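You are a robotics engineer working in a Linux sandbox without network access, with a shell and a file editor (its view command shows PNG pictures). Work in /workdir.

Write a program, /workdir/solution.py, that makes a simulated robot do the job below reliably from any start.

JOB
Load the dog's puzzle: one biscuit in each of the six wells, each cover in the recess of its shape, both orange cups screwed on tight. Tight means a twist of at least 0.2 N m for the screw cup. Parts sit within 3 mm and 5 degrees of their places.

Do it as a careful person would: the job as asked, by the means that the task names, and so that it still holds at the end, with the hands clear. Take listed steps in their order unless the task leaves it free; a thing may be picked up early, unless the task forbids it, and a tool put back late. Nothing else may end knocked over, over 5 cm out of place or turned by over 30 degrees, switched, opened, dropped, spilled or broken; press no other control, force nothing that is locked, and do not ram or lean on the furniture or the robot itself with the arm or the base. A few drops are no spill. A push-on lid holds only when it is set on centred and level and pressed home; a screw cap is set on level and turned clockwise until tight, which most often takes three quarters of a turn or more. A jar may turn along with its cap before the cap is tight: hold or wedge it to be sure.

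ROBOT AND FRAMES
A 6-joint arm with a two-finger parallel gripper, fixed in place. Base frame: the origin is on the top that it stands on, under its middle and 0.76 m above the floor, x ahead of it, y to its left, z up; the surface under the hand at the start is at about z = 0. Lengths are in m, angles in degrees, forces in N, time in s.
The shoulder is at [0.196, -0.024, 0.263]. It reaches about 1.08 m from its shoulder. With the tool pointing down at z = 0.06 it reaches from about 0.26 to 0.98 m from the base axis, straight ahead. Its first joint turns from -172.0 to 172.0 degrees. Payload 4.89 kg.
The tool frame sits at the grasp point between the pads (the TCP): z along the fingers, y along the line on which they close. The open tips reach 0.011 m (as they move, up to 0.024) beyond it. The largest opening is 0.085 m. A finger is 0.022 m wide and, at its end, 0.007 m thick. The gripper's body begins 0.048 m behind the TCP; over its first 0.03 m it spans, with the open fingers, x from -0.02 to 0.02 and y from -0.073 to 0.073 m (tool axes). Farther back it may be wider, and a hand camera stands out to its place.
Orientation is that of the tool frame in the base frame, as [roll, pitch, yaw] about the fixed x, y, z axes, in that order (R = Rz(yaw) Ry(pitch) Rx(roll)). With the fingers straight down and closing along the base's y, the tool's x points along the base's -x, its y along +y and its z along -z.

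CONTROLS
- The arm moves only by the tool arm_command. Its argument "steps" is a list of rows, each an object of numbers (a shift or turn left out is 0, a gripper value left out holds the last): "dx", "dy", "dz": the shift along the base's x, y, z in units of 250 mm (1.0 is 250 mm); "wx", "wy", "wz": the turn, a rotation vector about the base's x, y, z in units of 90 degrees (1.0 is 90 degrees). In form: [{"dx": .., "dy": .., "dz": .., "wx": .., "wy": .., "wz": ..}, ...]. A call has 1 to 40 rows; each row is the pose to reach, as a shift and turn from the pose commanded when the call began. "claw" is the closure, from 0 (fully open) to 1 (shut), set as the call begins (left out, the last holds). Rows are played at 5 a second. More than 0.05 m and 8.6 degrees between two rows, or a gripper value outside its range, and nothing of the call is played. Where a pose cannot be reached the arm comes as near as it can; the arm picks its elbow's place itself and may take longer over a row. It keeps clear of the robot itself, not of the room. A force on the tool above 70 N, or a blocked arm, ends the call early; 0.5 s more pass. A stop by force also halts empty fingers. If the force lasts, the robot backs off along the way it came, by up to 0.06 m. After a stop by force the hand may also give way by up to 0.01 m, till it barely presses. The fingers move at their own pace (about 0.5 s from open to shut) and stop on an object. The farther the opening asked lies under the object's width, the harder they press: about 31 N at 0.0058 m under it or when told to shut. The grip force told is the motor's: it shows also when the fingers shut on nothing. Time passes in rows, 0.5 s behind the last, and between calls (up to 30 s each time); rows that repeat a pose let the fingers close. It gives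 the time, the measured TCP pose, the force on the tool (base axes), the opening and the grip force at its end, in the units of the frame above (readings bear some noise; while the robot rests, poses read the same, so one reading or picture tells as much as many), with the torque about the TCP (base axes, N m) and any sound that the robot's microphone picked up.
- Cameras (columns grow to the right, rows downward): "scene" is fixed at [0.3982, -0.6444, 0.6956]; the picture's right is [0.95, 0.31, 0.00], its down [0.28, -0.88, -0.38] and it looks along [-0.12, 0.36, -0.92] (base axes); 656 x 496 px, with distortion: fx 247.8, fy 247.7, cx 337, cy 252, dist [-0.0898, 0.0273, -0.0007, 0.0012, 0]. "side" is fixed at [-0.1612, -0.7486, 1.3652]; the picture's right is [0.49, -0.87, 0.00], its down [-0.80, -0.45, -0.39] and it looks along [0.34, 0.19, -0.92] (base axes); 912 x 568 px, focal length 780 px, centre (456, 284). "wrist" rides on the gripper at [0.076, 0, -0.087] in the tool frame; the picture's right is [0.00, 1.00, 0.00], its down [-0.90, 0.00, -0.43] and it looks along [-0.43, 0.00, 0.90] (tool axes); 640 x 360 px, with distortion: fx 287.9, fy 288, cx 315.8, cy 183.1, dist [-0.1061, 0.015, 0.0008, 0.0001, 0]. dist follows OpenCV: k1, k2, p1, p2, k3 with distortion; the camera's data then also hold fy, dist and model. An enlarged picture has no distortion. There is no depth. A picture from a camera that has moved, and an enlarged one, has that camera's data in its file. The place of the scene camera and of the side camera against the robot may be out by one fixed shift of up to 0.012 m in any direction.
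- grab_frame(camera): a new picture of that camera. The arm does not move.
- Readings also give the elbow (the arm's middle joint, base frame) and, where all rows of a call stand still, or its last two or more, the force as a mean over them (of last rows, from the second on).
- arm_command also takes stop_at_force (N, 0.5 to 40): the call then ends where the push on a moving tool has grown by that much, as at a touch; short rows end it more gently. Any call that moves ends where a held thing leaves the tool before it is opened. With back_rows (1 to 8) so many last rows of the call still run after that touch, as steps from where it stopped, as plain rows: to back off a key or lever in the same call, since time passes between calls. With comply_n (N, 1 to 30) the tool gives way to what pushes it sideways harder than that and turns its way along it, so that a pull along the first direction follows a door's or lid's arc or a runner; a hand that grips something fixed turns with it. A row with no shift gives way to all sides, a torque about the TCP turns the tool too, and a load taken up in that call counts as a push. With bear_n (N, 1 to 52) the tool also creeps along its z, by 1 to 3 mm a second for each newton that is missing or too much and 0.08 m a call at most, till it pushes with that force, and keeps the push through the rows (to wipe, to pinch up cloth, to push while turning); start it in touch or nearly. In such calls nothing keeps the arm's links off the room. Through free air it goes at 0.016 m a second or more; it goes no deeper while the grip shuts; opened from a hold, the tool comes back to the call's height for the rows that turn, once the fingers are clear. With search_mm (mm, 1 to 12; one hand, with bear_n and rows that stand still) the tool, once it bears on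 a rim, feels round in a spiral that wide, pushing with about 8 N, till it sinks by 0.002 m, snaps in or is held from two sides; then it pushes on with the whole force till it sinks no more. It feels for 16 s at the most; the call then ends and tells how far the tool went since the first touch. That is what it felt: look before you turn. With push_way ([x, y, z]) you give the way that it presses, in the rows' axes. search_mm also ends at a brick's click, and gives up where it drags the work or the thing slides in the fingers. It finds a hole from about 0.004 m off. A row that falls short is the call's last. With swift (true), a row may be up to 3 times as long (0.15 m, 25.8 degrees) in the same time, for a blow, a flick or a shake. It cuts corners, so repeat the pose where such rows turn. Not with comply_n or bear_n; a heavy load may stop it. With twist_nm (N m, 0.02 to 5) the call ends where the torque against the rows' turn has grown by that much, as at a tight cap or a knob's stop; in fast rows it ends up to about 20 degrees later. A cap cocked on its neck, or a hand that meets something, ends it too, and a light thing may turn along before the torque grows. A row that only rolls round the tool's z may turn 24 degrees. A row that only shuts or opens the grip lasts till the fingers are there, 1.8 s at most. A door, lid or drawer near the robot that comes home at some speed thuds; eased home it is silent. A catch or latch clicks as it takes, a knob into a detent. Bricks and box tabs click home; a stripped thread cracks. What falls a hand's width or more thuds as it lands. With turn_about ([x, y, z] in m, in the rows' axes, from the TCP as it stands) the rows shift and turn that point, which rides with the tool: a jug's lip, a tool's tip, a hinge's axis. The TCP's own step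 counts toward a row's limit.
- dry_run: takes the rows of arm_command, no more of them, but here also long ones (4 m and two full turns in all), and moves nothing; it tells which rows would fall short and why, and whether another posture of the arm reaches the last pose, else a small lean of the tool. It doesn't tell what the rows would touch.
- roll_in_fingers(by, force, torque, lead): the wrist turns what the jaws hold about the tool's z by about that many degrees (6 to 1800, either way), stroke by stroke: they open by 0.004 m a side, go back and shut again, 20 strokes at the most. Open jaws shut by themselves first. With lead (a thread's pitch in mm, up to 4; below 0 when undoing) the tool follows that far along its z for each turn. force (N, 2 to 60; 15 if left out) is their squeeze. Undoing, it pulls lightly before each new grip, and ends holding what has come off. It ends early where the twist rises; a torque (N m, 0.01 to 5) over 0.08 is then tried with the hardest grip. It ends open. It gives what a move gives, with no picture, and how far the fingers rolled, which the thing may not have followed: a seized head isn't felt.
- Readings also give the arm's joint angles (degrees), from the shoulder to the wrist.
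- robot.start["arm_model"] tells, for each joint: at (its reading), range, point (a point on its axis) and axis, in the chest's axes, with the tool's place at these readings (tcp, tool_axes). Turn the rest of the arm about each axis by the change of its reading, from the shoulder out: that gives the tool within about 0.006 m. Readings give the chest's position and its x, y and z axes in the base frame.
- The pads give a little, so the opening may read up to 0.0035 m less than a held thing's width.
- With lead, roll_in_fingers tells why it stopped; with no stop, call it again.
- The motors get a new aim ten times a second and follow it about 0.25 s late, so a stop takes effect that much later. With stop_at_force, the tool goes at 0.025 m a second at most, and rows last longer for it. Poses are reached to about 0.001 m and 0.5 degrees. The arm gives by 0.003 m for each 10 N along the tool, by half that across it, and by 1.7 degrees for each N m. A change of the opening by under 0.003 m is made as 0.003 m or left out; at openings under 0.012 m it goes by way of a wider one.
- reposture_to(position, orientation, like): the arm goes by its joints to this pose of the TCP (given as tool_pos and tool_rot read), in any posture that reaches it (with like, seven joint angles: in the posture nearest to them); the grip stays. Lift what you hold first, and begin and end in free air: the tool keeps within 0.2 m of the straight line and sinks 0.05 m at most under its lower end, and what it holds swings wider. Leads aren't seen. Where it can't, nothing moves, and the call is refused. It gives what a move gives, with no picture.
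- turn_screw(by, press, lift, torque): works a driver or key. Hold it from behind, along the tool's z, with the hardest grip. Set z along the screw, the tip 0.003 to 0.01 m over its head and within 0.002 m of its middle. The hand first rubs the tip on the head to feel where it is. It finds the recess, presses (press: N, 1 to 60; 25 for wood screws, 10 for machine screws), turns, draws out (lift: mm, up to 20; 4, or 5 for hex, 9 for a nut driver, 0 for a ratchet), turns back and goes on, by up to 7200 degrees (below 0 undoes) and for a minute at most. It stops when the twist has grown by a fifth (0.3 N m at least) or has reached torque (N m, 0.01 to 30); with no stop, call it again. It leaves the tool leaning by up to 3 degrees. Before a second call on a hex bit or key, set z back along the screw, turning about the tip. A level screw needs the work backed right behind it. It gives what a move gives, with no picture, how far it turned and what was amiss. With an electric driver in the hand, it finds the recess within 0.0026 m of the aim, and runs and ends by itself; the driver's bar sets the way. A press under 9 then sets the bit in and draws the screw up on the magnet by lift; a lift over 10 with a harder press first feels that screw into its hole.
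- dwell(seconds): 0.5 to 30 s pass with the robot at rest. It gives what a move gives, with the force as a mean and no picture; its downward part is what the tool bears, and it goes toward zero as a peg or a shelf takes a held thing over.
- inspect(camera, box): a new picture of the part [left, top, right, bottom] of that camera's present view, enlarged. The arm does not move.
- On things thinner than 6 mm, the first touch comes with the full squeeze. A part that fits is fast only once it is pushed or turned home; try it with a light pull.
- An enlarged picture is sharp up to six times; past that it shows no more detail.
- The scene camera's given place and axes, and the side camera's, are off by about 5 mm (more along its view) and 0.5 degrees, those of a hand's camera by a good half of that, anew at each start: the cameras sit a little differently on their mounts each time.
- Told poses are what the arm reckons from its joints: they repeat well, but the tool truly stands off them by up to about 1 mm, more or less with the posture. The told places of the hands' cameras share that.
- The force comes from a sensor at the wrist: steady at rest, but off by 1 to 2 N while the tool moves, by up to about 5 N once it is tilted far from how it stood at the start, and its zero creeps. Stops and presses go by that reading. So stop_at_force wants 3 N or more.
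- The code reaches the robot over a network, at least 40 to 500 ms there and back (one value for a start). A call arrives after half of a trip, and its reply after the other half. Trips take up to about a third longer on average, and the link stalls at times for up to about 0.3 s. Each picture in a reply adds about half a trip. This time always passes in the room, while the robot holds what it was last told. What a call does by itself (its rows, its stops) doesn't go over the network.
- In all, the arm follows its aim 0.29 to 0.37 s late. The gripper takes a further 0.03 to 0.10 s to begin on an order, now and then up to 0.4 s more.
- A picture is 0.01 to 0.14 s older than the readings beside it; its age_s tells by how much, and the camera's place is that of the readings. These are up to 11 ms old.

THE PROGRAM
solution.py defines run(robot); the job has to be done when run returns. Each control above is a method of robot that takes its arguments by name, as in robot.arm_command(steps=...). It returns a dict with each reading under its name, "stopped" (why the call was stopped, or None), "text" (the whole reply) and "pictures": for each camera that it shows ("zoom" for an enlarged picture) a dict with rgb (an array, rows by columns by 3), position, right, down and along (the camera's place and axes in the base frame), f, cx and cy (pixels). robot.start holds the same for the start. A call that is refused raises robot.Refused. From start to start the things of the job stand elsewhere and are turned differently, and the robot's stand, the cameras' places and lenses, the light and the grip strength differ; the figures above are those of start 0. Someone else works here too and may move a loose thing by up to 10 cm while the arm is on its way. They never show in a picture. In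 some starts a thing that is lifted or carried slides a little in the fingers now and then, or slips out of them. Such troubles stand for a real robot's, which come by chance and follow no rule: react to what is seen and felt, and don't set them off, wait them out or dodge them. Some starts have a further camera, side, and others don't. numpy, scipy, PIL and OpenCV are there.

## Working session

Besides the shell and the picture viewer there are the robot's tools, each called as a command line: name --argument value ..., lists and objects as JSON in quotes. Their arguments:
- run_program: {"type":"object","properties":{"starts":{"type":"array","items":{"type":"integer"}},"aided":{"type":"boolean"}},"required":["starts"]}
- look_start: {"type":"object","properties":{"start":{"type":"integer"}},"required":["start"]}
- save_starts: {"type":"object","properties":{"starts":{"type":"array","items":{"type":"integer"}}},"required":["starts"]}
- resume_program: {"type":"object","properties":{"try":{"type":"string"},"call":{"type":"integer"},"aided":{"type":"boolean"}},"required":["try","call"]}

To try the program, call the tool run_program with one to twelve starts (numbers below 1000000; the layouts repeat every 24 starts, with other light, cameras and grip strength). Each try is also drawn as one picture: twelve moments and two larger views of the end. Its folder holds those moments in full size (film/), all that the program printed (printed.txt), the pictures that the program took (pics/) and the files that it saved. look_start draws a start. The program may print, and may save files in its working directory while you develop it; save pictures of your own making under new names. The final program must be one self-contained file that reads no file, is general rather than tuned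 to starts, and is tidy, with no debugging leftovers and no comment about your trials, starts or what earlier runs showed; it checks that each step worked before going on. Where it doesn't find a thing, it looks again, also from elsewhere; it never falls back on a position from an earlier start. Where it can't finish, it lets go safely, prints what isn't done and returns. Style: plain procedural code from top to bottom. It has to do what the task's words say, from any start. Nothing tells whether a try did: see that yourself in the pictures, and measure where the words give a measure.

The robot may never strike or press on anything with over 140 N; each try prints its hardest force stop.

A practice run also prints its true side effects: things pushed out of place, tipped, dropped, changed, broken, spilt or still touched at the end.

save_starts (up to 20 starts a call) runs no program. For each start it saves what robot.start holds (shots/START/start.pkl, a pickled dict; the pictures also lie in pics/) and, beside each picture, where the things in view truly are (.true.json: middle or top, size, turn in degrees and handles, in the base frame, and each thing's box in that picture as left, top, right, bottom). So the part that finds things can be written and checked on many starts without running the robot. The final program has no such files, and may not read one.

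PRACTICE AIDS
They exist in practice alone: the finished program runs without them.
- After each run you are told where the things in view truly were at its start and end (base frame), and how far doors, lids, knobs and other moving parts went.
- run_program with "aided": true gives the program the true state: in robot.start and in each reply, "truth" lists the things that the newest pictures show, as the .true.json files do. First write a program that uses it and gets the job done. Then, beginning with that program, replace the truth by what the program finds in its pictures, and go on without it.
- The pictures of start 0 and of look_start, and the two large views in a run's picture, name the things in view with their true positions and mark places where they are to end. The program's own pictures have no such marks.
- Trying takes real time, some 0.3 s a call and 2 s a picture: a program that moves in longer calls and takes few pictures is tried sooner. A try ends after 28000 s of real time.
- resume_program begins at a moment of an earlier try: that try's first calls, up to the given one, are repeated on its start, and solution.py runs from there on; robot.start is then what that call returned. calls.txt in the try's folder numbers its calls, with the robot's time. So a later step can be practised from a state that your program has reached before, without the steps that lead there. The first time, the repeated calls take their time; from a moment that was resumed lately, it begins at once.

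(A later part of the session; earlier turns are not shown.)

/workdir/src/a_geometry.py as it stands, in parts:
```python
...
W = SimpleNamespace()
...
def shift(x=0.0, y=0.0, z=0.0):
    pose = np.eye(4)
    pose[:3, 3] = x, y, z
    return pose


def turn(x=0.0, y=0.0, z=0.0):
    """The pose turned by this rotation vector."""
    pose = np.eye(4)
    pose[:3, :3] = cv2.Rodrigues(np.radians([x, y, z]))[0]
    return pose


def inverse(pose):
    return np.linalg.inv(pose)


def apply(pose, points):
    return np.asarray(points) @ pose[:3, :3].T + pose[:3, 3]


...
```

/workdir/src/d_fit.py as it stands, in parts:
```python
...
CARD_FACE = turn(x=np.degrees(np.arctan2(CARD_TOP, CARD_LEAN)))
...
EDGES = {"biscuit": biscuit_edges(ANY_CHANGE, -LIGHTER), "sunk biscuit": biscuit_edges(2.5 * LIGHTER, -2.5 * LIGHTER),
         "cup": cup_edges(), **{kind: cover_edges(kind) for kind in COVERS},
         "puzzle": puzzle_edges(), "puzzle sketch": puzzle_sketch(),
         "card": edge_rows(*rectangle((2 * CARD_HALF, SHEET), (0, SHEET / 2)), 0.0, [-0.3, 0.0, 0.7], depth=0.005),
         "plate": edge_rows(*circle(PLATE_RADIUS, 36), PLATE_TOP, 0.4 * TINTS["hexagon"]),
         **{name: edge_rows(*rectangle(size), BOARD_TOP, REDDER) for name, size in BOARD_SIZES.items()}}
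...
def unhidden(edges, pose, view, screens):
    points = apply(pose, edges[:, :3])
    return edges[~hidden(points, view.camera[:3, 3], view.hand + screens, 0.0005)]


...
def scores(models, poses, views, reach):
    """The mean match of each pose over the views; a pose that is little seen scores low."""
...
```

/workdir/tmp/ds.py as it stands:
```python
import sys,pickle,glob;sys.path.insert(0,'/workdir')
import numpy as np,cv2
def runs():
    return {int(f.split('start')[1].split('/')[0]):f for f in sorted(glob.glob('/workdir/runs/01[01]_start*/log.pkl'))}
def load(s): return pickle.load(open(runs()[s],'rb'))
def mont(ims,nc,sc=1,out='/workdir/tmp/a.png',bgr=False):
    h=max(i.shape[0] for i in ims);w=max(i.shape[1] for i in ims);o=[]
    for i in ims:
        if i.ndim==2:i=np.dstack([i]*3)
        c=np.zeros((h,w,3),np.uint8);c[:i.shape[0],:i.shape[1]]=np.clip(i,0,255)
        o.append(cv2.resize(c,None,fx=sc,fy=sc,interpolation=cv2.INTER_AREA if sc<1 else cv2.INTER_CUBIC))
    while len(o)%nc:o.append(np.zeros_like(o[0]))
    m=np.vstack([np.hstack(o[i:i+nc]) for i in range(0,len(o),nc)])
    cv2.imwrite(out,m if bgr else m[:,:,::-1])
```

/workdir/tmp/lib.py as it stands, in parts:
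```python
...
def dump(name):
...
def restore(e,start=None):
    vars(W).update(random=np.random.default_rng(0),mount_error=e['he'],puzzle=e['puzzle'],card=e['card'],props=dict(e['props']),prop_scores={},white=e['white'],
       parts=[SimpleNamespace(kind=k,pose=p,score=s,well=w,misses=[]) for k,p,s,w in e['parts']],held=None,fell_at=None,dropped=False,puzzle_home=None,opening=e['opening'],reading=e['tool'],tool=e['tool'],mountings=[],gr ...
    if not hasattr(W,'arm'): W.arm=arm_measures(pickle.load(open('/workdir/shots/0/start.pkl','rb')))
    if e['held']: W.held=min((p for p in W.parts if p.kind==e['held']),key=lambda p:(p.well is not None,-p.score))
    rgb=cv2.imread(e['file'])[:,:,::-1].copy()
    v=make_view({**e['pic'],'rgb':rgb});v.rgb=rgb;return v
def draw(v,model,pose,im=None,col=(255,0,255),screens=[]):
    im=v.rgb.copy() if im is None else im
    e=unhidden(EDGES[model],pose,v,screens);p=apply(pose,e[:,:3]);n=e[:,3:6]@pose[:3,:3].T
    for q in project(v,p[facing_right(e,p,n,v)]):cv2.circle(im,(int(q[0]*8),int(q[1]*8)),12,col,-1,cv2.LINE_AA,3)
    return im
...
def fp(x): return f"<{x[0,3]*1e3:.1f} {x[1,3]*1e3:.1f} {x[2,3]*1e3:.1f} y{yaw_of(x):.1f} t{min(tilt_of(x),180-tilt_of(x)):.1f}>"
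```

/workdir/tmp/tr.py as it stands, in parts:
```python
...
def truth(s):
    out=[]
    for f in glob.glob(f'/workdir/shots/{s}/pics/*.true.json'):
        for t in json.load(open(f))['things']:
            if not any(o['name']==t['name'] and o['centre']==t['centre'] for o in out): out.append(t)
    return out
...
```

```bash
cd /workdir
head -c 7000 runs/015_start52/log.txt
```

```text
 [0s #0] find_scene
  search puzzle sketch (v3,v5,v7,v9) (<511.9 -344.3 0.0 y0.2 t0.0>,0.5626)
  search puzzle (v3,v5,v7,v9) (<515.2 -352.3 0.0 y-0.5 t0.0>,0.2654)
  search puzzle (v3,v5,v7,v9) (<514.4 -349.7 0.0 y-179.1 t0.0>,0.4248)
  refine puzzle (<513.2 -344.1 0.0 y-179.2 t0.0>,0.9068)
  search card (v3,v5,v7,v9) (<325.1 -365.9 0.0 y85.8 t60.5>,0.3114)
  refine card (<324.4 -366.7 0.0 y86.0 t60.5>,0.3784)
 [20s #9] make_room
 [20s #9] calibrate_camera
  look_at True [-51.8   0.5   0.3   0.   -0.  -74.6]
  look_at True [ -47.3    0.6    0.1    0.    -0.  -100.1]
   dry: would fall short: row 14, 15, 16, 17, 18 (row 14: joint 6 at its end (1 is at the shoulder); short by 0.003 m and 104.0 degrees; a
  look_at True [ -49.7    0.5    0.1    0.    -0.  -162.5]
  look_at True [-51.8   0.6   0.1   0.   -0.   15.4]
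  refine puzzle (<511.0 -352.4 0.0 y-178.9 t0.0>,0.4683)
  refine puzzle (<509.9 -353.7 0.0 y-178.9 t0.0>,0.9769)
 [50s #22] survey [533.2 -24.5   0. ] 0.36
  look_at True [-16.2   0.5   0.3  14.6  -3.4 -12.7]
   refine large board (<670.8 146.3 0.0 y76.2 t0.0>,0.2059)
  note_parts 
  -> survey True
 [55s #25] survey [ 486.6 -682.9    0. ] 0.36
  look_at True [-59.5   0.8   0.3  -0.4 -15.  -91.5]
  note_parts 
  -> survey True
 [67s #28] load_biscuit square
  [67s #28] take biscuit
   [67s #28] survey [533.2 -24.5   0. ] 0.36
    look_at True [ -5.5   0.5   0.3  -0.7 -15.  -92.6]
    note_parts cup(774,-177 0.77) hex(743,103 0.58)
    -> survey True
   [78s #31] survey [ 486.6 -682.9    0. ] 0.36
    look_at True [-59.5   0.8   0.3  -0.4 -15.  -91.5]
    note_parts cup(774,-177 0.77) hex(743,103 0.58)
    -> survey True
   [90s #34] survey [ 509.9 -353.7    0. ] 0.36
    look_at True [-40.2   0.6   0.3  -0.6 -15.  -92.1]
    note_parts pen(767,-394 0.68) bis(304,-366 0.42) cup(774,-177 0.77) hex(743,103 0.58)
    -> survey True
   [97s #37] survey [ 304.3 -365.7    0.4] 0.2
    look_at False [-40.3   0.6   0.3  -0.5 -14.7 -92. ]
    -> survey False
   [97s #37] survey [ 304.3 -365.7    0.4] 0.2
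    look_at False [-40.3   0.6   0.3  -0.5 -14.7 -92. ]
    -> survey False
   [97s #37] survey [730.6 -68.6   0. ] 0.36
    look_at True [ -7.6   0.7   0.3  -0.5 -15.  -91.8]
    note_parts hex(931,-201 0.79) cup(766,-176 0.79) pen(767,-394 0.68) hex(743,103 0.58) bis(304,-366 0.42)
    -> survey True
   [104s #40] survey [ 688.3 -667.1    0. ] 0.36
    look_at True [ -48.1    0.9    0.2  -15.7  -14.4 -123.4]
    note_parts hex(931,-201 0.79) cup(766,-176 0.79) pen(767,-394 0.68) hex(743,103 0.58) bis(304,-366 0.42)
    -> survey True
   [113s #43] survey [442.  102.2  -0. ] 0.36
    look_at True [ 12.    0.4   0.3  -0.8 -15.  -93.1]
    note_parts pen(573,271 0.45) bis(402,-13 0.39) bis(624,-2 0.35) bis(455,-24 0.34) hex(931,-201 0.79) cup(766,-176 0.79) pen(767,-394 0.68) hex(743,103 0.58) bis(304,-366 0.42)
    -> survey True
   [126s #47] survey [402.5 -12.5   1.6] 0.2
     !! #49 arm_command tool_pos: [0.4267, 0.0853, 0.1988] moment: [0.01, -0.03, 0.01] opening: 0.0859 grasp_force: 0.4 stops so far: 1, the hardest at 75 N stopped in row 7: the force on the tool passed its limit at 75 N (the readings are from after the stop); the commanded pose is now the measured one
     FAILED look_at the hand met something hard
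 [131s #49] load_biscuit square
  [131s #49] take biscuit
   [131s #49] survey [ 304.3 -365.7    0.4] 0.2
    look_at False [  2.    0.4   0.2  -3.5 -14.7 -94.7]
    -> survey False
   [131s #49] survey [ 304.3 -365.7    0.4] 0.2
    look_at False [  2.    0.4   0.2  -3.5 -14.7 -94.7]
    -> survey False
   [131s #49] survey [402.5 -12.5   1.6] 0.2
     !! #51 arm_command tool_pos: [0.4249, 0.0635, 0.1881] moment: [0.12, -0.01, -0.04] opening: 0.0852 grasp_force: 0.0 stops so far: 2, the hardest at 91 N stopped in row 4: the force on the tool passed its limit at 91 N (the readings are from after the stop); the commanded pose is now the measured one
     FAILED look_at the hand met something hard
 [133s #51] load_biscuit square
  [133s #51] take biscuit
   [133s #51] survey [ 304.3 -365.7    0.4] 0.2
    look_at False [ -1.2   0.4   0.2  -3.2 -15.1 -96. ]
    -> survey False
   [133s #51] survey [ 304.3 -365.7    0.4] 0.2
    look_at False [ -1.2   0.4   0.2  -3.2 -15.1 -96. ]
    -> survey False
   [133s #51] survey [402.5 -12.5   1.6] 0.2
    look_at True [ -6.5   0.3   0.1  -1.4 -13.7 -94.4]
    note_parts hex(931,-201 0.79) cup(766,-176 0.79) pen(767,-394 0.68) hex(743,103 0.58) pen(573,271 0.45) bis(304,-366 0.42) bis(624,-2 0.35)
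    -> survey True
    search biscuit (v55) (<404.9 -8.1 1.5 y31.4 t5.8>,0.05733)
    refine biscuit (<404.6 -7.7 2.5 y32.2 t4.8>,0.05882)
   measure_part False
   [136s #55] survey [624.2  -2.    3.1] 0.2
    look_at True [ -1.7   0.6   0.1  -0.1 -16.2 -91.4]
    note_parts hex(931,-201 0.79) cup(766,-176 0.79) pen(767,-394 0.68) hex(743,103 0.58) pen(573,271 0.45) bis(304,-366 0.42)
    -> survey True
    search biscuit (v59) (<614.6 -1.9 4.9 y87.2 t9.7>,0.04858)
    refine biscuit (<615.0 -2.0 4.8 y85.3 t9.3>,0.04412)
   measure_part False
   [142s #59] survey [533.2 -24.5   0. ] 0.36
    look_at True [ -5.5   0.5   0.3  -0.7 -15.  -92.6]
    note_parts cup(773,-179 0.77) bis(414,101 0.36) bis(465,99 0.33) hex(931,-201 0.79) pen(767,-394 0.68) hex(743,103 0.58) pen(573,271 0.45) bis(304,-366 0.42)
    -> survey True
   [147s #62] survey [413.6 100.6   0.4] 0.2
     !! #64 arm_command tool_pos: [0.4431, 0.1214, 0.1472] moment: [0.23, -0.03, 0.08] opening: 0.0852 grasp_force: 0.2 stops so far: 3, the hardest at 91 N stopped in row 10: the force on the tool passed its limit at 70 N (the readings are from after the stop); the commanded pose is now the measured one
     FAILED look_at the hand met something hard
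 [153s #64] load_biscuit square
  [153s #64] take biscuit
   [153s #64] survey [ 304.3 -365.7    0.4] 0.2
    look_at False [  6.7   0.4   0.1  -2.7 -13.9 -93.3]
    -> survey False
   [153s #64] survey [ 304.3 -365.7    0.4] 0.2
    look_at False [  6.7   0.4   0.1  -2.7 -13.9 -93.3]
    -> survey False
   [153s #64] survey [413.6 100.6   0.4] 0.2
    look_at True [-21.1   0.3   0.1   9.6  11.6  53.1]
    note_parts bis(460,206 0.35) bis(528,191 0.31) hex(931,-201 0.79) cup(773,-179 0.77) pen(767,-394 0.68) hex(743,103 0.58) pen(573,271 0.45) bis(304,-366 0.42)
    -> survey True
    search biscuit (v72) (<411.8 99.9 4.9 y2.5 t65.6>,0.0575)
    refine biscuit (<411.9 100.0 5.4 y2.1 t65.3>,0)
   measure_part False
   [166s #72] survey [459.7 206.4   1.6] 0.2
    look_at True [ 13.5   0.5   0.1  14.6  -3.5 -13.3]
    note_parts hex(931,-201 0.79) cup(773,-179 0.77) pen(767,-394 0.68) hex(743,103 0.58) pen(573,271 0.45) bis(304,-366 0.42)
    -> survey True
    search biscuit (v78) (<448.9 200.0 2.0 y-4.5 t49.5>,0.09663)
    refine biscuit (<449.1 200.1 3.5 y-4.5 t45.1>,0.1176)
   measure_part False
   [176s #78] survey [533.2 -24.5   0. ] 0.36
    look_at True [-16.    0.5   0.3  14.6  -3.6 -12.9]
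    note_parts bis(45
```

```bash
cd /workdir; head -c 6000 runs/015_start58/log.txt; cat tmp/lib.py
```

```text
 [0s #0] find_scene
  search puzzle sketch (v3,v5,v7,v9) (<474.6 -296.0 0.0 y0.5 t0.0>,0.4552)
  search puzzle (v3,v5,v7,v9) (<463.7 -299.6 0.0 y0.1 t0.0>,0.4078)
  search puzzle (v3,v5,v7,v9) (<463.8 -301.5 0.0 y-178.1 t0.0>,0.1146)
  refine puzzle (<468.1 -298.9 0.0 y-0.4 t0.0>,0.8776)
  search card (v3,v5,v7,v9) (<685.2 -110.0 0.0 y-101.6 t60.5>,0.2547)
  search puzzle sketch (v12,v14,v16,v18) (<469.7 -294.5 0.0 y0.3 t0.0>,0.4193)
  search puzzle (v12,v14,v16,v18) (<469.2 -298.6 0.0 y-0.1 t0.0>,0.5374)
  search puzzle (v12,v14,v16,v18) (<470.3 -301.4 0.0 y-178.0 t0.0>,0.1439)
  refine puzzle (<468.4 -298.8 0.0 y-0.7 t0.0>,0.8548)
  search card (v12,v14,v16,v18) (<878.3 -418.3 0.0 y-82.1 t60.5>,0.2302)
  search puzzle sketch (v21,v23,v25,v27) (<201.1 -222.5 0.0 y31.6 t0.0>,0.2846)
  search puzzle (v21,v23,v25,v27) (<203.6 -232.4 0.0 y41.0 t0.0>,0.04824)
  search puzzle (v21,v23,v25,v27) (<197.4 -236.3 0.0 y-150.3 t0.0>,0.04644)
  refine puzzle (<203.5 -232.4 0.0 y41.5 t0.0>,0)
  search puzzle sketch (v30,v32,v34,v36) (<470.9 -295.0 0.0 y0.1 t0.0>,0.5161)
  search puzzle (v30,v32,v34,v36) (<465.4 -297.9 0.0 y0.8 t0.0>,0.2561)
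  search puzzle (v30,v32,v34,v36) (<469.1 -300.9 0.0 y-177.8 t0.0>,0.1303)
  refine puzzle (<470.7 -297.3 0.0 y0.2 t0.0>,0.938)
  search card (v30,v32,v34,v36) (<408.3 -144.2 0.0 y-2.0 t60.5>,0.4139)
  refine card (<406.6 -143.8 0.0 y-1.9 t60.5>,0.602)
 [91s #36] make_room
  [91s #36] survey [ 800.5 -308.5    0. ] 0.36
   look_at True [-24.1   0.8   0.3  -0.4 -15.  -91.5]
    refine large board (<767.7 -303.0 0.0 y-0.3 t0.0>,0.3111)
   note_parts hex(873,-250 0.79) pen(676,-249 0.77) squ(872,-353 0.71) rou(677,-328 0.71) cup(775,-251 0.61)
   -> survey True
  look_at True [-29.5   0.3   0.5   0.   -0.   41.6]
  search card (v42) (<394.3 -144.1 0.0 y-3.9 t60.5>,0.2529)
  [110s #42] slide_card <516.7 -143.5 -0.0 y-1.9 t0.0>
   look_at True [-29.5   0.3   0.5   0.   -0.   41.6]
   search card (v45) (<394.4 -144.2 0.0 y-4.0 t60.5>,0.2536)
   look_at True [-29.5   0.3   0.5   0.   -0.   41.6]
   search card (v48) (<394.3 -144.3 0.0 y-3.9 t60.5>,0.2492)
   look_at True [-29.5   0.3   0.5   0.   -0.   41.6]
   search card (v51) (<394.0 -144.6 0.0 y-4.0 t60.5>,0.2553)
   look_at True [-29.5   0.3   0.5   0.   -0.   41.6]
   search card (v54) (<393.9 -144.1 0.0 y-4.0 t60.5>,0.2542)
 [119s #54] calibrate_camera
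   dry: would fall short: row 16 (row 16: joint 6 at its end (1 is at the shoulder); short by 0.002 m and 41.0 degrees; another posture of
  look_at True [ -25.5    0.5    0.2    5.9  -29.5 -108.1]
  look_at True [ -31.6    0.5    0.1    2.4  -29.9 -145.1]
  look_at True [-35.3   0.5   0.1   0.4 -30.   30.7]
  look_at True [-32.1   0.5   0.1   2.2 -29.9 -25.6]
  refine puzzle (<469.3 -300.0 0.0 y-0.0 t0.0>,0.9749)
  refine puzzle (<469.3 -300.0 0.0 y-0.1 t0.0>,0.9751)
 [142s #67] survey [ 799.1 -311.2    0. ] 0.36
  look_at True [-24.3   0.8   0.3  -0.4 -15.  -91.5]
   refine large board (<774.6 -301.4 0.0 y179.8 t0.0>,0.5319)
  note_parts hex(875,-249 0.79) pen(675,-249 0.77) squ(874,-353 0.71) rou(675,-329 0.68) cup(773,-251 0.61) bis(697,-433 0.32)
  -> survey True
 [147s #70] survey [ 139.5 -288.8    0. ] 0.36
  look_at True [ -33.6    0.2    0.2   -3.7  -42.3 -140.5]
   refine small board (<175.8 -322.6 0.0 y2.4 t0.0>,0.5854)
  note_parts bis(253,-329 0.62) bis(171,-352 0.56) bis(-4,-388 0.51) bis(136,-271 0.50) bis(1,-319 0.48) bis(84,-441 0.31) hex(875,-249 0.79) pen(675,-249 0.77) squ(874,-353 0.71) rou(675,-329 0.68) cup(773,-251 0.61) bis(697,-433 0.32)
  -> survey True
 [157s #73] load_biscuit pentagon
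  [157s #73] take biscuit
   [157s #73] survey [ 252.7 -328.7   10. ] 0.2
    look_at False [ -33.5    0.2    0.2   -3.   -42.5 -139.9]
    -> survey False
   [157s #73] survey [ 252.7 -328.7   10. ] 0.2
    look_at False [ -33.5    0.2    0.2   -3.   -42.5 -139.9]
    -> survey False
   [157s #73] survey [ 170.5 -352.1   10. ] 0.2
    look_at False [ -33.5    0.2    0.2   -3.   -42.5 -139.9]
    -> survey False
   [157s #73] survey [ 170.5 -352.1   10. ] 0.2
    look_at False [ -33.5    0.2    0.2   -3.   -42.5 -139.9]
    -> survey False
   [157s #73] survey [  -4.1 -388.1    0. ] 0.2
    look_at False [ -33.5    0.2    0.2   -3.   -42.5 -139.9]
    -> survey False
   [157s #73] survey [  -4.1 -388.1    0. ] 0.2
    look_at False [ -33.5    0.2    0.2   -3.   -42.5 -139.9]
    -> survey False
   [157s #73] survey [ 135.8 -271.    10. ] 0.2
    look_at False [ -33.5    0.2    0.2   -3.   -42.5 -139.9]
    -> survey False
   [157s #73] survey [ 135.8 -271.    10. ] 0.2
    look_at False [ -33.5    0.2    0.2   -3.   -42.5 -139.9]
    -> survey False
   [157s #73] survey [   1.3 -318.6    0. ] 0.2
    look_at False [ -33.5    0.2    0.2   -3.   -42.5 -139.9]
    -> survey False
   [157s #73] survey [   1.3 -318.6    0. ] 0.2
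    look_at False [ -33.5    0.2    0.2   -3.   -42.5 -139.9]
    -> survey False
   [157s #73] survey [ 697.3 -432.9    1.6] 0.2
    look_at True [-29.7   0.8   0.1   2.6 -29.9 -84.8]
    note_parts cup(686,-432 0.59) hex(875,-249 0.79) pen(675,-249 0.77) squ(874,-353 0.71) rou(675,-329 0.68) bis(253,-329 0.62) cup(773,-251 0.61) bis(171,-352 0.56) bis(-4,-388 0.51) bis(136,-271 0.50) bis(1,-319 0.48) bis(84,-441 0.31)
    -> survey True
    search biscuit (v77) (<705.3 -433.1 1.1 y-7.5 t32.7>,0.1525)
    refine biscuit (<706.8 -432.7 2.0 y-8.6 t35.8>,0.2917)
   measure_part False
   [171s #77] survey [  83.5 -441.5    1.6] 0.2
    look_at False [-29.6   0.8   0.1   2.1 -30.1 -85.2]
    -> survey False
   [171s #77] survey [  83.5 -441.5    1.6] 0.2
    look_at False [-29.6   0.8   0.1   2.1 -30.1 -85.2]
    -> survey False
   [171s #77] survey [ 799.1 -311.2    0. ] 0.36
    look_at True [-24.3   0.8   0.3  -0.4 -15.  -91.5]
    note_parts hex(874,-249 0.79) pen(675,-249 0.77) squ(874,-354 0.71) rou(675,-329 0.68) cup(774,-250 0.64) bis(253,-329 0.62) cup(686,-432 0.59) bis(171,-352 0.56) bis(-4,-388 0.51) bis(136,-271 0.50) bis(1,-319 0import sys,glob,types,pickle,json,os,time
from ds import *
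src=''.join(open(f).read() for f in sorted(glob.glob('/workdir/src/[a-y]_*.py')))
exec(compile(src,'sol','exec'),globals())
np.set_printoptions(precision=2,suppress=True,linewidth=200)
def run_dir(name): return sorted(glob.glob(f'/workdir/runs/{name}*'))[-1]
def dump(name):
    d=run_dir(name); D=pickle.load(open(d+'/dump.pkl','rb'))
    P=[f for f in sorted(glob.glob(d+'/pics/*.png'),key=lambda f:int(os.path.basename(f).split('_')[0])) if 'wrist' in f or 'zoom' in f]
    js=[json.load(open(f[:-4]+'.json')) for f in P]
    k=0
    for e in D:
        for j in range(k,len(P)):
            c=js[j]; c=c.get('camera',c) if isinstance(c.get('camera'),dict) else c
            if np.allclose(c['position'],e['pic']['position'],atol=2e-4) and abs(c['f']-e['pic']['f'])<1: e['file']=P[j];k=j+1;break
    return D
def restore(e,start=None):
    vars(W).update(random=np.random.default_rng(0),mount_error=e['he'],puzzle=e['puzzle'],card=e['card'],props=dict(e['props']),prop_scores={},white=e['white'],
       parts=[SimpleNamespace(kind=k,pose=p,score=s,well=w,misses=[]) for k,p,s,w in e['parts']],held=None,fell_at=None,dropped=False,puzzle_home=None,opening=e['opening'],reading=e['tool'],tool=e['tool'],mountings=[],grip=e['grip'])
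    if not hasattr(W,'arm'): W.arm=arm_measures(pickle.load(open('/workdir/shots/0/start.pkl','rb')))
    if e['held']: W.held=min((p for p in W.parts if p.kind==e['held']),key=lambda p:(p.well is not None,-p.score))
    rgb=cv2.imread(e['file'])[:,:,::-1].copy()
    v=make_view({**e['pic'],'rgb':rgb});v.rgb=rgb;return v
def draw(v,model,pose,im=None,col=(255,0,255),screens=[]):
    im=v.rgb.copy() if im is None else im
    e=unhidden(EDGES[model],pose,v,screens);p=apply(pose,e[:,:3]);n=e[:,3:6]@pose[:3,:3].T
    for q in project(v,p[facing_right(e,p,n,v)]):cv2.circle(im,(int(q[0]*8),int(q[1]*8)),12,col,-1,cv2.LINE_AA,3)
    return im
def yaw_of(p):return np.degrees(np.arctan2(p[1,0],p[0,0]))
def wrap(a,p=360):return (a+p/2)%p-p/2
def fp(x): return f"<{x[0,3]*1e3:.1f} {x[1,3]*1e3:.1f} {x[2,3]*1e3:.1f} y{yaw_of(x):.1f} t{min(tilt_of(x),180-tilt_of(x)):.1f}>"
```

```bash
cd /workdir/tmp; cat > t10.py <<'E'
from lib import *
ims=[]
for n in ('015_start52','015_start58'):
    D=dump(n)
    for e in D[1:5]:
        v=restore(e); ims.append(v.rgb)
D=dump('015_start58')
for e in D:
    if e['n'] in (30,32,34,42):
        v=restore(e); ims.append(v.rgb)
rows=[np.hstack(ims[i:i+2]) for i in range(0,12,2)]
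cv2.imwrite('a.png',np.vstack(rows)[:,:,::-1])
E
python t10.py; cat ds.py tr.py
```

```text
import sys,pickle,glob;sys.path.insert(0,'/workdir')
import numpy as np,cv2
def runs():
    return {int(f.split('start')[1].split('/')[0]):f for f in sorted(glob.glob('/workdir/runs/01[01]_start*/log.pkl'))}
def load(s): return pickle.load(open(runs()[s],'rb'))
def mont(ims,nc,sc=1,out='/workdir/tmp/a.png',bgr=False):
    h=max(i.shape[0] for i in ims);w=max(i.shape[1] for i in ims);o=[]
    for i in ims:
        if i.ndim==2:i=np.dstack([i]*3)
        c=np.zeros((h,w,3),np.uint8);c[:i.shape[0],:i.shape[1]]=np.clip(i,0,255)
        o.append(cv2.resize(c,None,fx=sc,fy=sc,interpolation=cv2.INTER_AREA if sc<1 else cv2.INTER_CUBIC))
    while len(o)%nc:o.append(np.zeros_like(o[0]))
    m=np.vstack([np.hstack(o[i:i+nc]) for i in range(0,len(o),nc)])
    cv2.imwrite(out,m if bgr else m[:,:,::-1])
import json,glob,numpy as np
def truth(s):
    out=[]
    for f in glob.glob(f'/workdir/shots/{s}/pics/*.true.json'):
        for t in json.load(open(f))['things']:
            if not any(o['name']==t['name'] and o['centre']==t['centre'] for o in out): out.append(t)
    return out
if __name__=='__main__':
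  names=set()
  for s in range(24):
    T=truth(s)
    names|={(t['name'],tuple(t['size'])) for t in T}
    p=[t for t in T if t['name']=='dog puzzle'][0]
    b=[t for t in T if t['name']=='bone biscuit']
    c=[t for t in T if 'cover' in t['name'] and 'board' not in t['name'] or 'cup' in t['name']]
    r=lambda t:np.hypot(*t['centre'][:2])
    a=lambda t:np.degrees(np.arctan2(t['centre'][1],t['centre'][0]))
    print(s,p['centre'],p['yaw'],'nb',len(b),'tilt',[t['tilt'] for t in b if t['tilt']],'r %.2f-%.2f'%(min(map(r,b)),max(map(r,b))),'az %.0f..%.0f'%(min(map(a,b)),max(map(a,b))),'| nc',len(c),'tilt',[(t['name'],t['tilt']) for t in c if t['tilt']],'r %.2f-%.2f'%(min(map(r,c)),max(map(r,c))),'az %.0f..%.0f'%(min(map(a,c)),max(map(a,c))), 'zmin',min(t['foot_top_z'][0] for t in T))
  for n in sorted(names):print(n)
```

View /workdir/tmp/a.png

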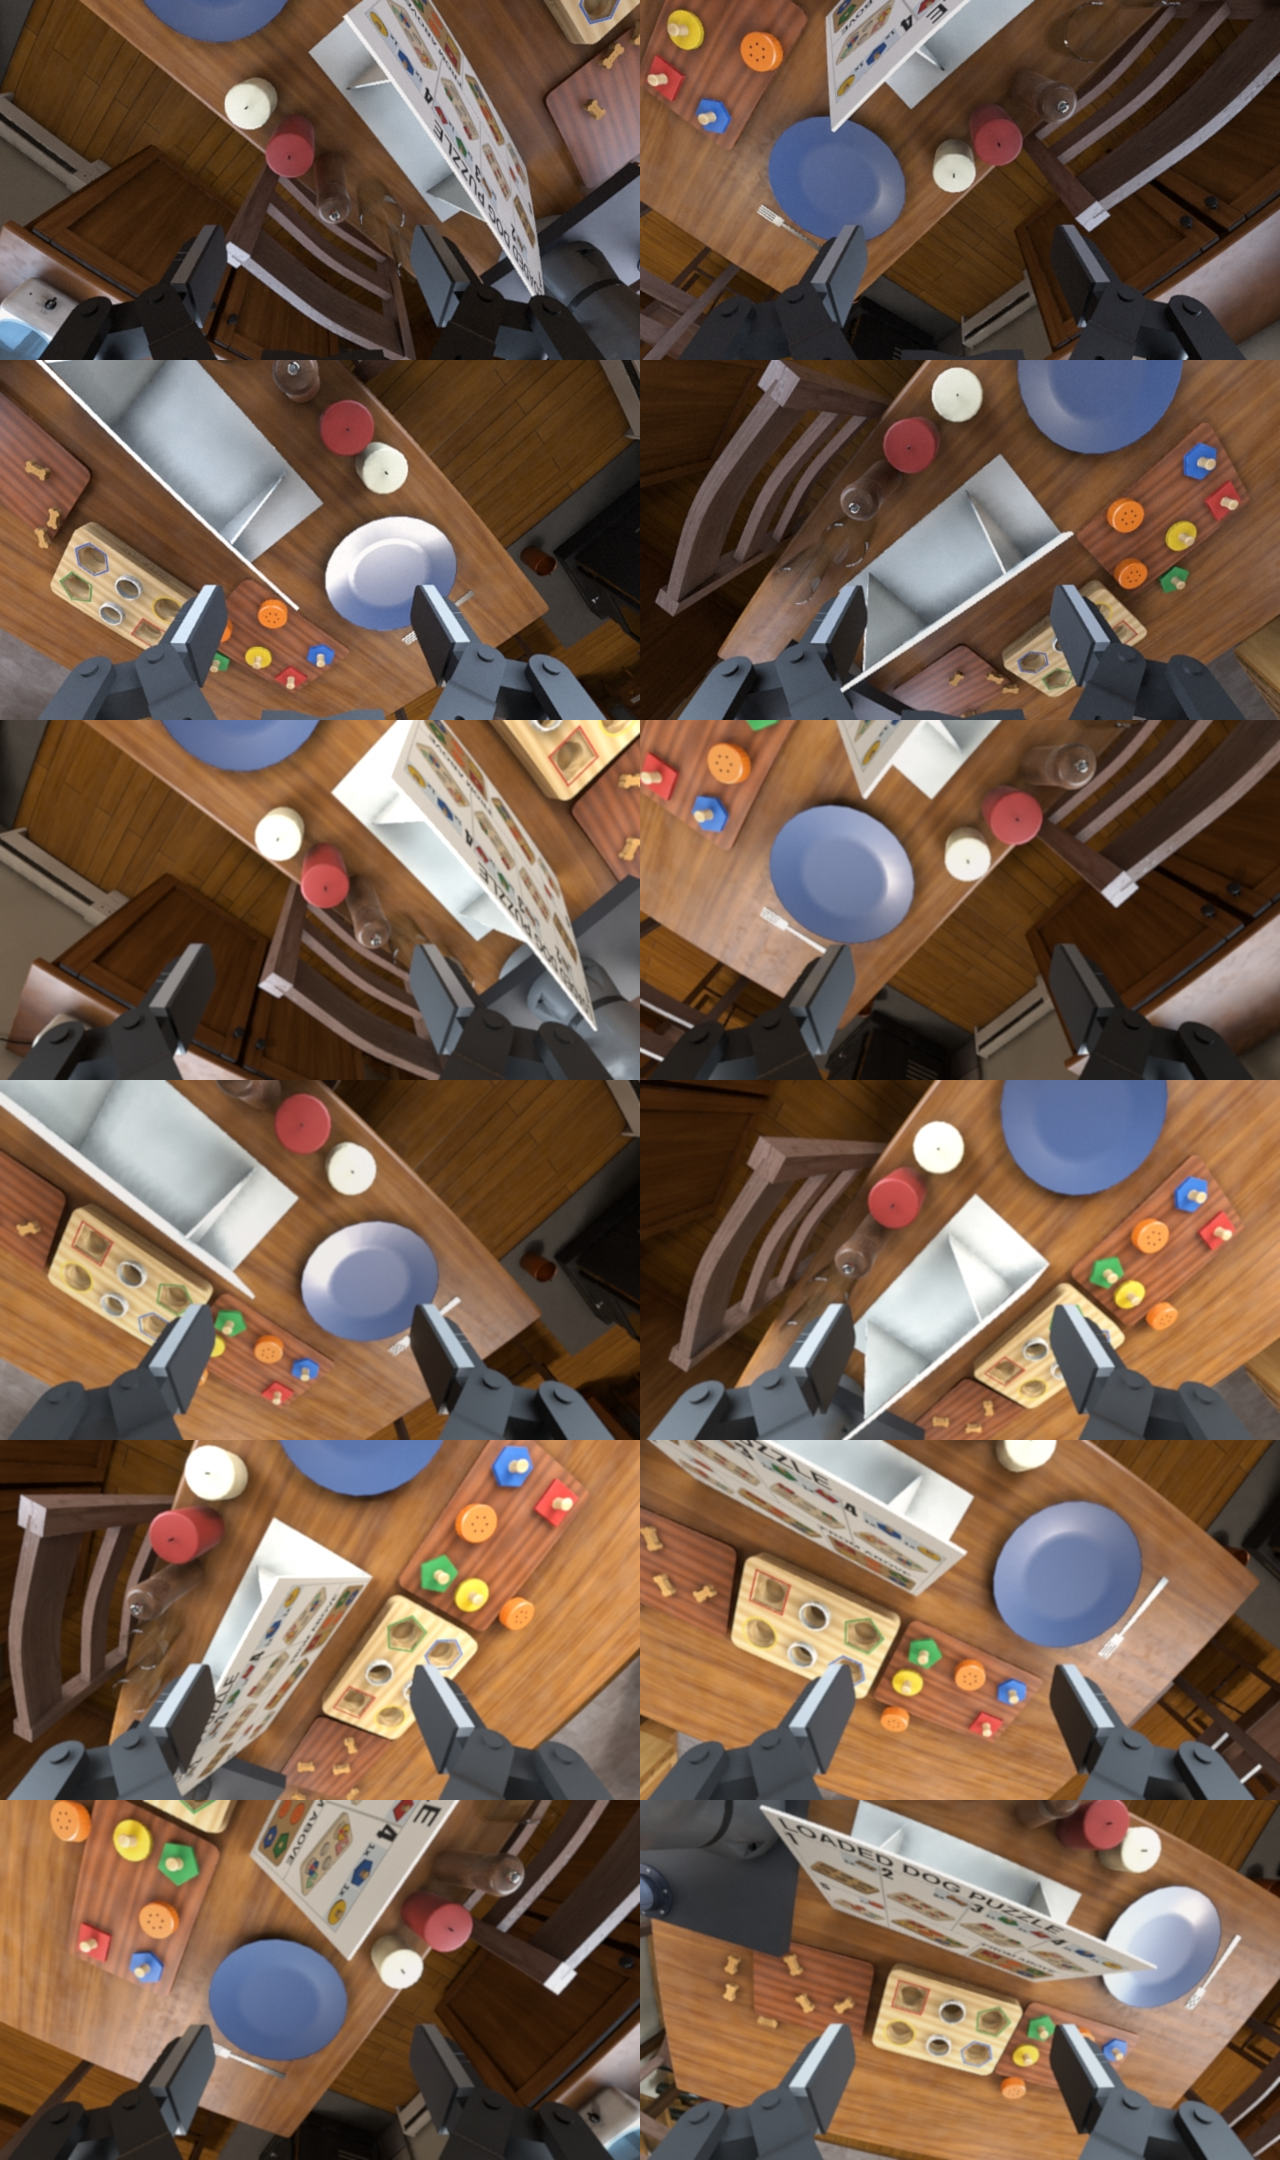

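```bash
cd /workdir/tmp; cat > t10.py <<'E'
from lib import *
from tr import truth
def true_card(s):
    t=[t for t in truth(s%24) if t['name']=='leaflet']
    if not t: return None
    t=t[0]
    return shift(*t['centre'][:2])@turn(z=t['yaw'])@shift(0,-0.0965)
if __name__=='__main__':
  for s in range(24):
    c=true_card(s); S=pickle.load(open(f'/workdir/shots/{s}/start.pkl','rb'))
    p=[t for t in truth(s) if t['name']=='dog puzzle'][0]
    print(s, None if c is None else fp(c), 'q',S['joint angles'][0], 'tool',S['tool_pos'],'puz',p['centre'][:2],p['yaw'],'az %.0f'%np.degrees(np.arctan2(p['centre'][1],p['centre'][0]-.06)), None if c is None else apply(inverse(c),[*p['centre'][:2],0])[:2], list(S['pictures']))
  ims=[]
  D=dump('015_start58')
  c=shift(.409,-.048)@turn(z=-2)@shift(0,-.0965)
  for e in D:
    if e['n'] in (30,32,34,42):
        v=restore(e); im=draw(v,'card',c@CARD_FACE); im=draw(v,'card',shift(.3943,-.1441)@turn(z=-3.9)@CARD_FACE,im,(0,255,255)); ims.append(im)
        print(scores([unhidden(EDGES['card'],c@CARD_FACE,v,[])],np.array([c@CARD_FACE]),[v],0.002),scores([unhidden(EDGES['card'],c@CARD_FACE,v,[])],np.array([c@CARD_FACE]),[v],0.01))
  mont(ims,2,1.3)
E
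python t10.py
```

```text
0 None q -100.2 tool [0.0857, -0.6151, 0.2779] puz [0.329, -0.508] -85.0 az -62 None ['scene', 'wrist', 'side']
1 None q -102.0 tool [0.0983, -0.4648, 0.2579] puz [0.513, -0.367] 1.0 az -39 None ['scene', 'wrist', 'side']
2 <685.3 -497.5 0.0 y-179.0 t0.0> q -56.8 tool [0.4489, -0.3499, 0.2529] puz [0.58, -0.35] 180.0 az -34 [ 0.1  -0.15] ['scene', 'wrist', 'side']
3 <519.2 228.4 0.0 y-43.0 t0.0> q -23.0 tool [0.5372, -0.056, 0.3481] puz [0.369, 0.074] 141.0 az 13 [-0.   -0.22] ['scene', 'wrist', 'side']
4 <451.9 -102.0 0.0 y-6.0 t0.0> q -28.0 tool [0.483, -0.073, 0.3062] puz [0.51, -0.354] -179.0 az -38 [ 0.08 -0.24] ['scene', 'wrist', 'side']
5 <518.6 -470.9 0.0 y-93.0 t0.0> q -29.4 tool [0.5673, -0.1327, 0.2776] puz [0.256, -0.508] 155.0 az -69 [ 0.05 -0.26] ['scene', 'wrist', 'side']
6 <446.0 211.6 0.0 y44.0 t0.0> q -14.5 tool [0.5131, 0.0211, 0.3114] puz [0.58, 0.156] 45.0 az 17 [ 0.06 -0.13] ['scene', 'wrist', 'side']
7 None q -4.0 tool [0.5603, 0.099, 0.3389] puz [0.507, -0.36] -4.0 az -39 None ['scene', 'wrist', 'side']
8 None q -3.7 tool [0.5845, 0.1004, 0.2554] puz [0.52, -0.35] 0.0 az -37 None ['scene', 'wrist', 'side']
9 <470.4 -221.4 0.0 y2.0 t0.0> q -23.7 tool [0.6309, -0.1036, 0.285] puz [0.52, -0.35] 0.0 az -37 [ 0.05 -0.13] ['scene', 'wrist', 'side']
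10 None q -5.0 tool [0.6192, 0.0853, 0.3532] puz [0.47, -0.3] 0.0 az -36 None ['scene', 'wrist', 'side']
11 <449.0 276.6 0.0 y44.0 t0.0> q 14.4 tool [0.3951, 0.2245, 0.3349] puz [0.58, 0.156] 45.0 az 17 [ 0.01 -0.18] ['scene', 'wrist', 'side']
12 None q -9.0 tool [0.5945, 0.0512, 0.2925] puz [0.47, -0.35] 0.0 az -40 None ['scene', 'wrist', 'side']
13 <390.2 -201.8 0.0 y-7.0 t0.0> q -58.6 tool [0.4759, -0.4239, 0.3037] puz [0.495, -0.441] 78.0 az -45 [ 0.13 -0.22] ['scene', 'wrist', 'side']
14 <416.7 -121.5 0.0 y1.0 t0.0> q -31.3 tool [0.521, -0.1231, 0.326] puz [0.52, -0.3] 0.0 az -33 [ 0.1  -0.18] ['scene', 'wrist', 'side']
15 <476.6 212.3 0.0 y42.0 t0.0> q 10.7 tool [0.403, 0.2014, 0.3589] puz [0.685, 0.044] -54.0 az 4 [ 0.04 -0.26] ['scene', 'wrist', 'side']
16 <471.0 -123.5 0.0 y0.0 t0.0> q -57.3 tool [0.4725, -0.3942, 0.3268] puz [0.46, -0.359] 172.0 az -42 [-0.01 -0.24] ['scene', 'wrist', 'side']
17 <696.0 29.1 0.0 y-40.0 t0.0> q 7.5 tool [0.3937, 0.1794, 0.3118] puz [0.552, -0.173] 42.0 az -19 [ 0.02 -0.25] ['scene', 'wrist', 'side']
18 <504.9 241.0 0.0 y50.0 t0.0> q -32.6 tool [0.4262, -0.0753, 0.3124] puz [0.615, 0.12] 45.0 az 12 [-0.02 -0.16] ['scene', 'wrist', 'side']
19 None q 33.4 tool [0.5206, 0.4646, 0.3532] puz [0.634, 0.029] 121.0 az 3 None ['scene', 'wrist', 'side']
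20 None q -100.4 tool [0.0941, -0.5567, 0.3133] puz [0.52, -0.35] 0.0 az -37 None ['scene', 'wrist', 'side']
21 None q -2.7 tool [0.6207, 0.1077, 0.3538] puz [0.519, -0.306] 1.0 az -34 None ['scene', 'wrist', 'side']
22 <500.2 235.8 0.0 y45.0 t0.0> q -14.8 tool [0.5535, 0.0078, 0.2747] puz [0.615, 0.12] 45.0 az 12 [-0.   -0.16] ['scene', 'wrist', 'side']
23 <437.9 -181.0 0.0 y-6.0 t0.0> q -64.1 tool [0.4001, -0.3924, 0.3546] puz [0.504, -0.46] -176.0 az -46 [ 0.09 -0.27] ['scene', 'wrist', 'side']
[-0.05] [0.05]
[0.17] [0.35]
[0.41] [0.39]
[0.17] [0.32]
```

View /workdir/tmp/a.png

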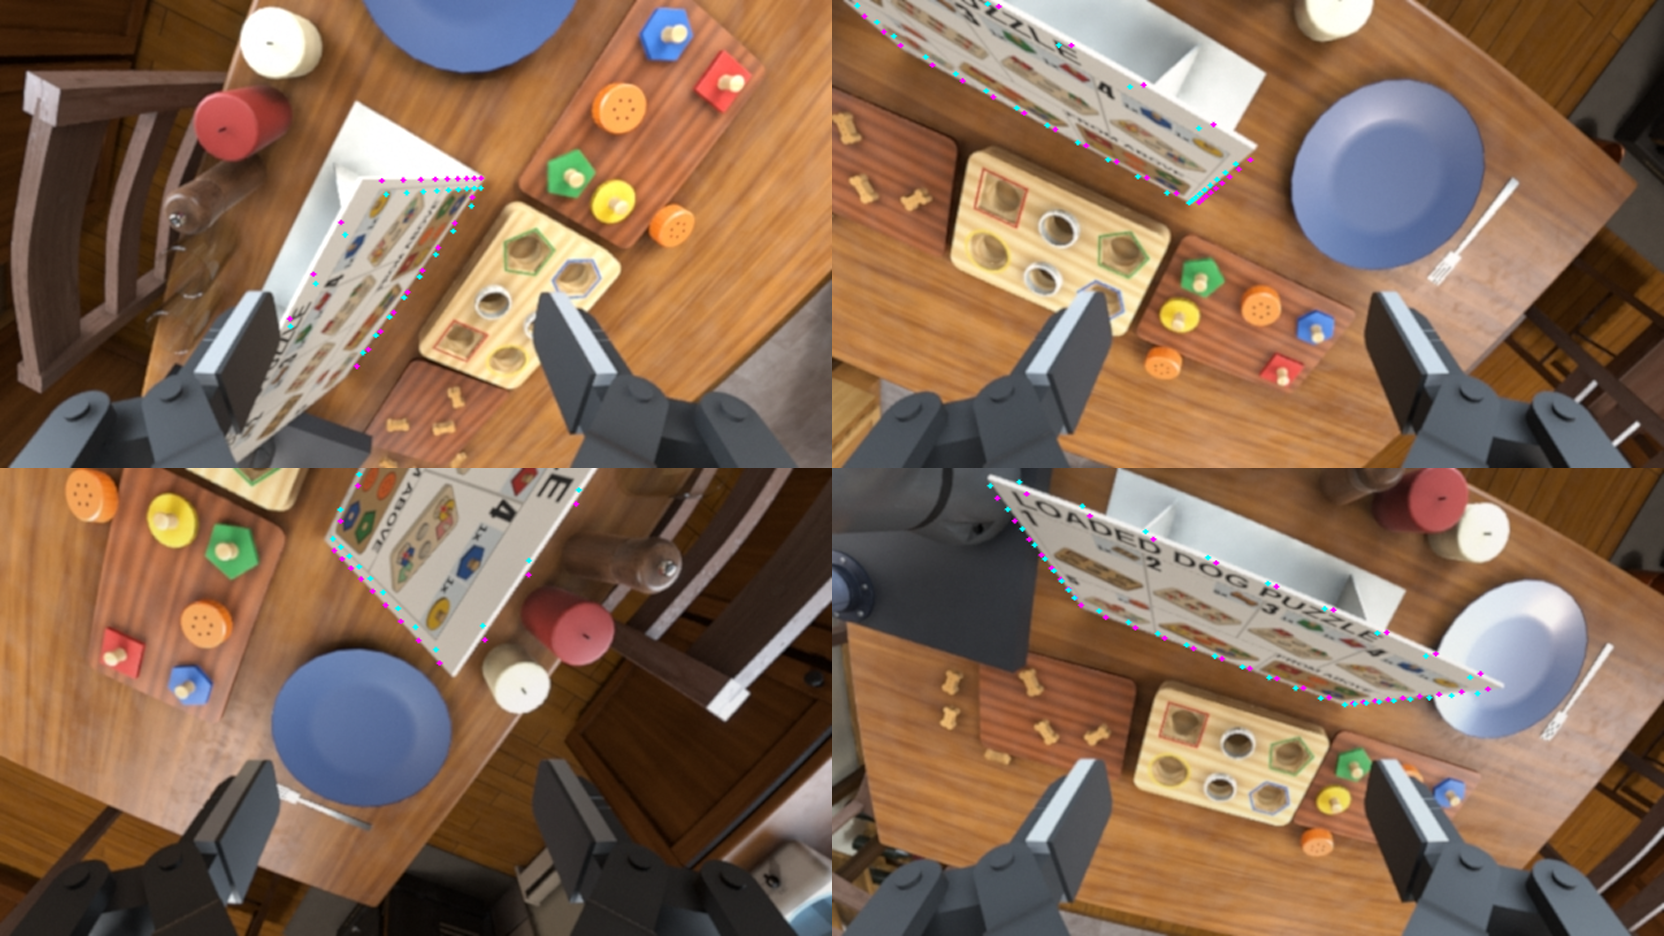

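```bash
cd /workdir/tmp; cat > t11.py <<'E'
from lib import *
for d in sorted(glob.glob('/workdir/runs/01[2-5]_*')):
    D=pickle.load(open(d+'/dump.pkl','rb')) if os.path.exists(d+'/dump.pkl') else []
    tc=[t for e in D if e['truth'] for t in e['truth'] if t['name']=='leaflet']
    print(os.path.basename(d),[e['n'] for e in D if 'find_scene' in e['stack']],[e['n'] for e in D if 'make_room' in e['stack'] or 'slide_card' in e['stack']],tc[0]['centre'] if tc else None,tc[0]['yaw'] if tc else None)
L=load(34); print(type(L),len(L)); 
x=L[1] if isinstance(L,list) else L
print({k:(type(v).__name__) for k,v in x.items()} if isinstance(x,dict) else x)
E
python t11.py | cut -c1-400
```

```text
012_start33 [] [] None None
013_start33 [3, 5, 7, 9] [12, 15, 18, 28, 620, 630] [0.466, -0.13, 0.133] 0.0
014_start48 [3, 5, 7, 9] [] [0.597, -0.479, 0.133] -88.0
014_start49 [3, 5, 7, 9] [12, 15, 18, 28, 414, 424] [0.492, -0.104, 0.133] -5.0
014_start50 [3, 5, 7, 9] [] [0.687, -0.594, 0.133] -179.0
014_start51 [3, 5, 7, 9] [] [0.586, 0.299, 0.133] -43.0
015_start52 [3, 5, 7, 9] [] [0.462, -0.007, 0.133] -7.0
015_start53 [3, 5, 7, 9] [] [0.615, -0.476, 0.133] -93.0
015_start54 [3, 5, 7, 9, 12, 14, 16, 18, 21, 23, 25, 27, 30, 32, 34, 36] [39, 42, 45, 55, 422, 432] [0.379, 0.281, 0.133] 44.0
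015_start58 [3, 5, 7, 9, 12, 14, 16, 18, 21, 23, 25, 27, 30, 32, 34, 36] [39, 42, 45, 48, 51, 54] [0.409, -0.048, 0.133] -2.0
015_start60 [3, 5, 7, 9] [12, 15, 18, 28, 459, 469] [0.423, -0.079, 0.133] 3.0
015_start72 [3, 5, 7, 9] [] [0.597, -0.479, 0.133] -88.0
015_start74 [3, 5, 7, 9, 12, 14, 16, 18, 21, 23, 25, 27, 30, 32, 34, 36] [] [0.687, -0.594, 0.133] -179.0
015_start75 [3, 5, 7, 9] [] [0.586, 0.299, 0.133] -43.0
<class 'dict'> 3
{'log': 'list', 'truth': 'list', 'start': 'dict'}
```

```bash
cd /workdir/tmp; cat > t11.py <<'E'
from lib import *
for s in runs():
    L=load(s)
    tc=[t for T in L['truth'] for t in (T if isinstance(T,list) else [T]) if isinstance(t,dict) and t.get('name')=='leaflet']
    print(s,s%24,len(L['log']),tc[0]['centre'] if tc else None)
x=L['log'][0]; print({k:(type(v).__name__, getattr(v,'shape','')) for k,v in x.items()} if isinstance(x,dict) else [type(i) for i in x])
for x in L['log'][:12]:
    print(x if not isinstance(x,dict) else {k:v for k,v in x.items() if isinstance(v,(str,float,int,list)) and k!='truth'})
E
python t11.py | cut -c1-300
```

```text
33 9 15 [0.466, -0.13, 0.133]
37 13 12 [0.402, -0.106, 0.133]
24 0 16 [0.597, -0.479, 0.133]
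25 1 15 [0.492, -0.104, 0.133]
26 2 16 [0.687, -0.594, 0.133]
27 3 16 [0.585, 0.299, 0.133]
28 4 10 [0.462, -0.007, 0.133]
30 6 13 [0.379, 0.281, 0.133]
34 10 10 [0.409, -0.048, 0.133]
36 12 14 [0.423, -0.079, 0.133]
44 20 15 [0.522, -0.083, 0.133]
46 22 17 [0.432, 0.304, 0.133]
47 23 12 [0.448, -0.085, 0.133]
{'tag': ('str', ''), 'pic': ('dict', ''), 'tool': ('ndarray', (4, 4)), 'opening': ('float', ''), 'truth': ('list', '')}
{'tag': 'card', 'opening': 0.085}
{'tag': 'puzzle', 'opening': 0.085}
{'tag': 'puzzle', 'opening': 0.085}
{'tag': 'puzzle', 'opening': 0.085}
{'tag': 'covers', 'opening': 0.085}
{'tag': 'covers', 'opening': 0.085}
{'tag': 'biscuits', 'opening': 0.085}
{'tag': 'biscuits', 'opening': 0.085}
{'opening': 0.085}
{'opening': 0.085}
{'opening': 0.085}
{'opening': 0.085}
```

```bash
cd /workdir/tmp; cat > cd.py <<'E'
from lib import *
import copy
def cases():
    out=[]
    for d in sorted(glob.glob('/workdir/runs/01[3-9]_*')+glob.glob('/workdir/runs/02*_*')):
        name=os.path.basename(d)
        if not os.path.exists(d+'/dump.pkl'): continue
        D=dump(name)
        tc=[t for e in D if e['truth'] for t in e['truth'] if t['name']=='leaflet']
        if not tc: continue
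        c=shift(*tc[0]['centre'][:2])@turn(z=tc[0]['yaw'])@shift(0,-.0965)
        F=[e for e in D if 'find_scene' in e['stack']]
        after=[e for e in D if 'find_scene' not in e['stack'] and e['white'] is not None and e['n']>0][0]
        S=[e for e in D if e['stack'] and e['stack'][-1] in('make_room','slide_card')][:1]
        out.append((name,c,F,after,S))
    return out
def views_of(E,after):
    V=[]
    for e in E:
        e=dict(e);e['he']=after['he'];e['white']=after['white'];e['puzzle']=after['puzzle'];V.append(restore(e))
    return V
E
cat > t11.py <<'E'
from cd import *
ims=[]
for name,c,F,after,S in cases():
    if name[-2:] in ('52','58','54','74','72','49'):
        for v in views_of(F[:3],after):
            r,g,b=np.moveaxis(v.image-W.white,2,0)
            paper=np.exp(-(np.hypot(r-g,g-b)/0.22)**2)*np.clip((g+1.1)/0.4,0,1)
            ims+= [v.rgb,paper*255]
mont(ims,6,0.5)
E
python t11.py
```

```text
(no output)
```

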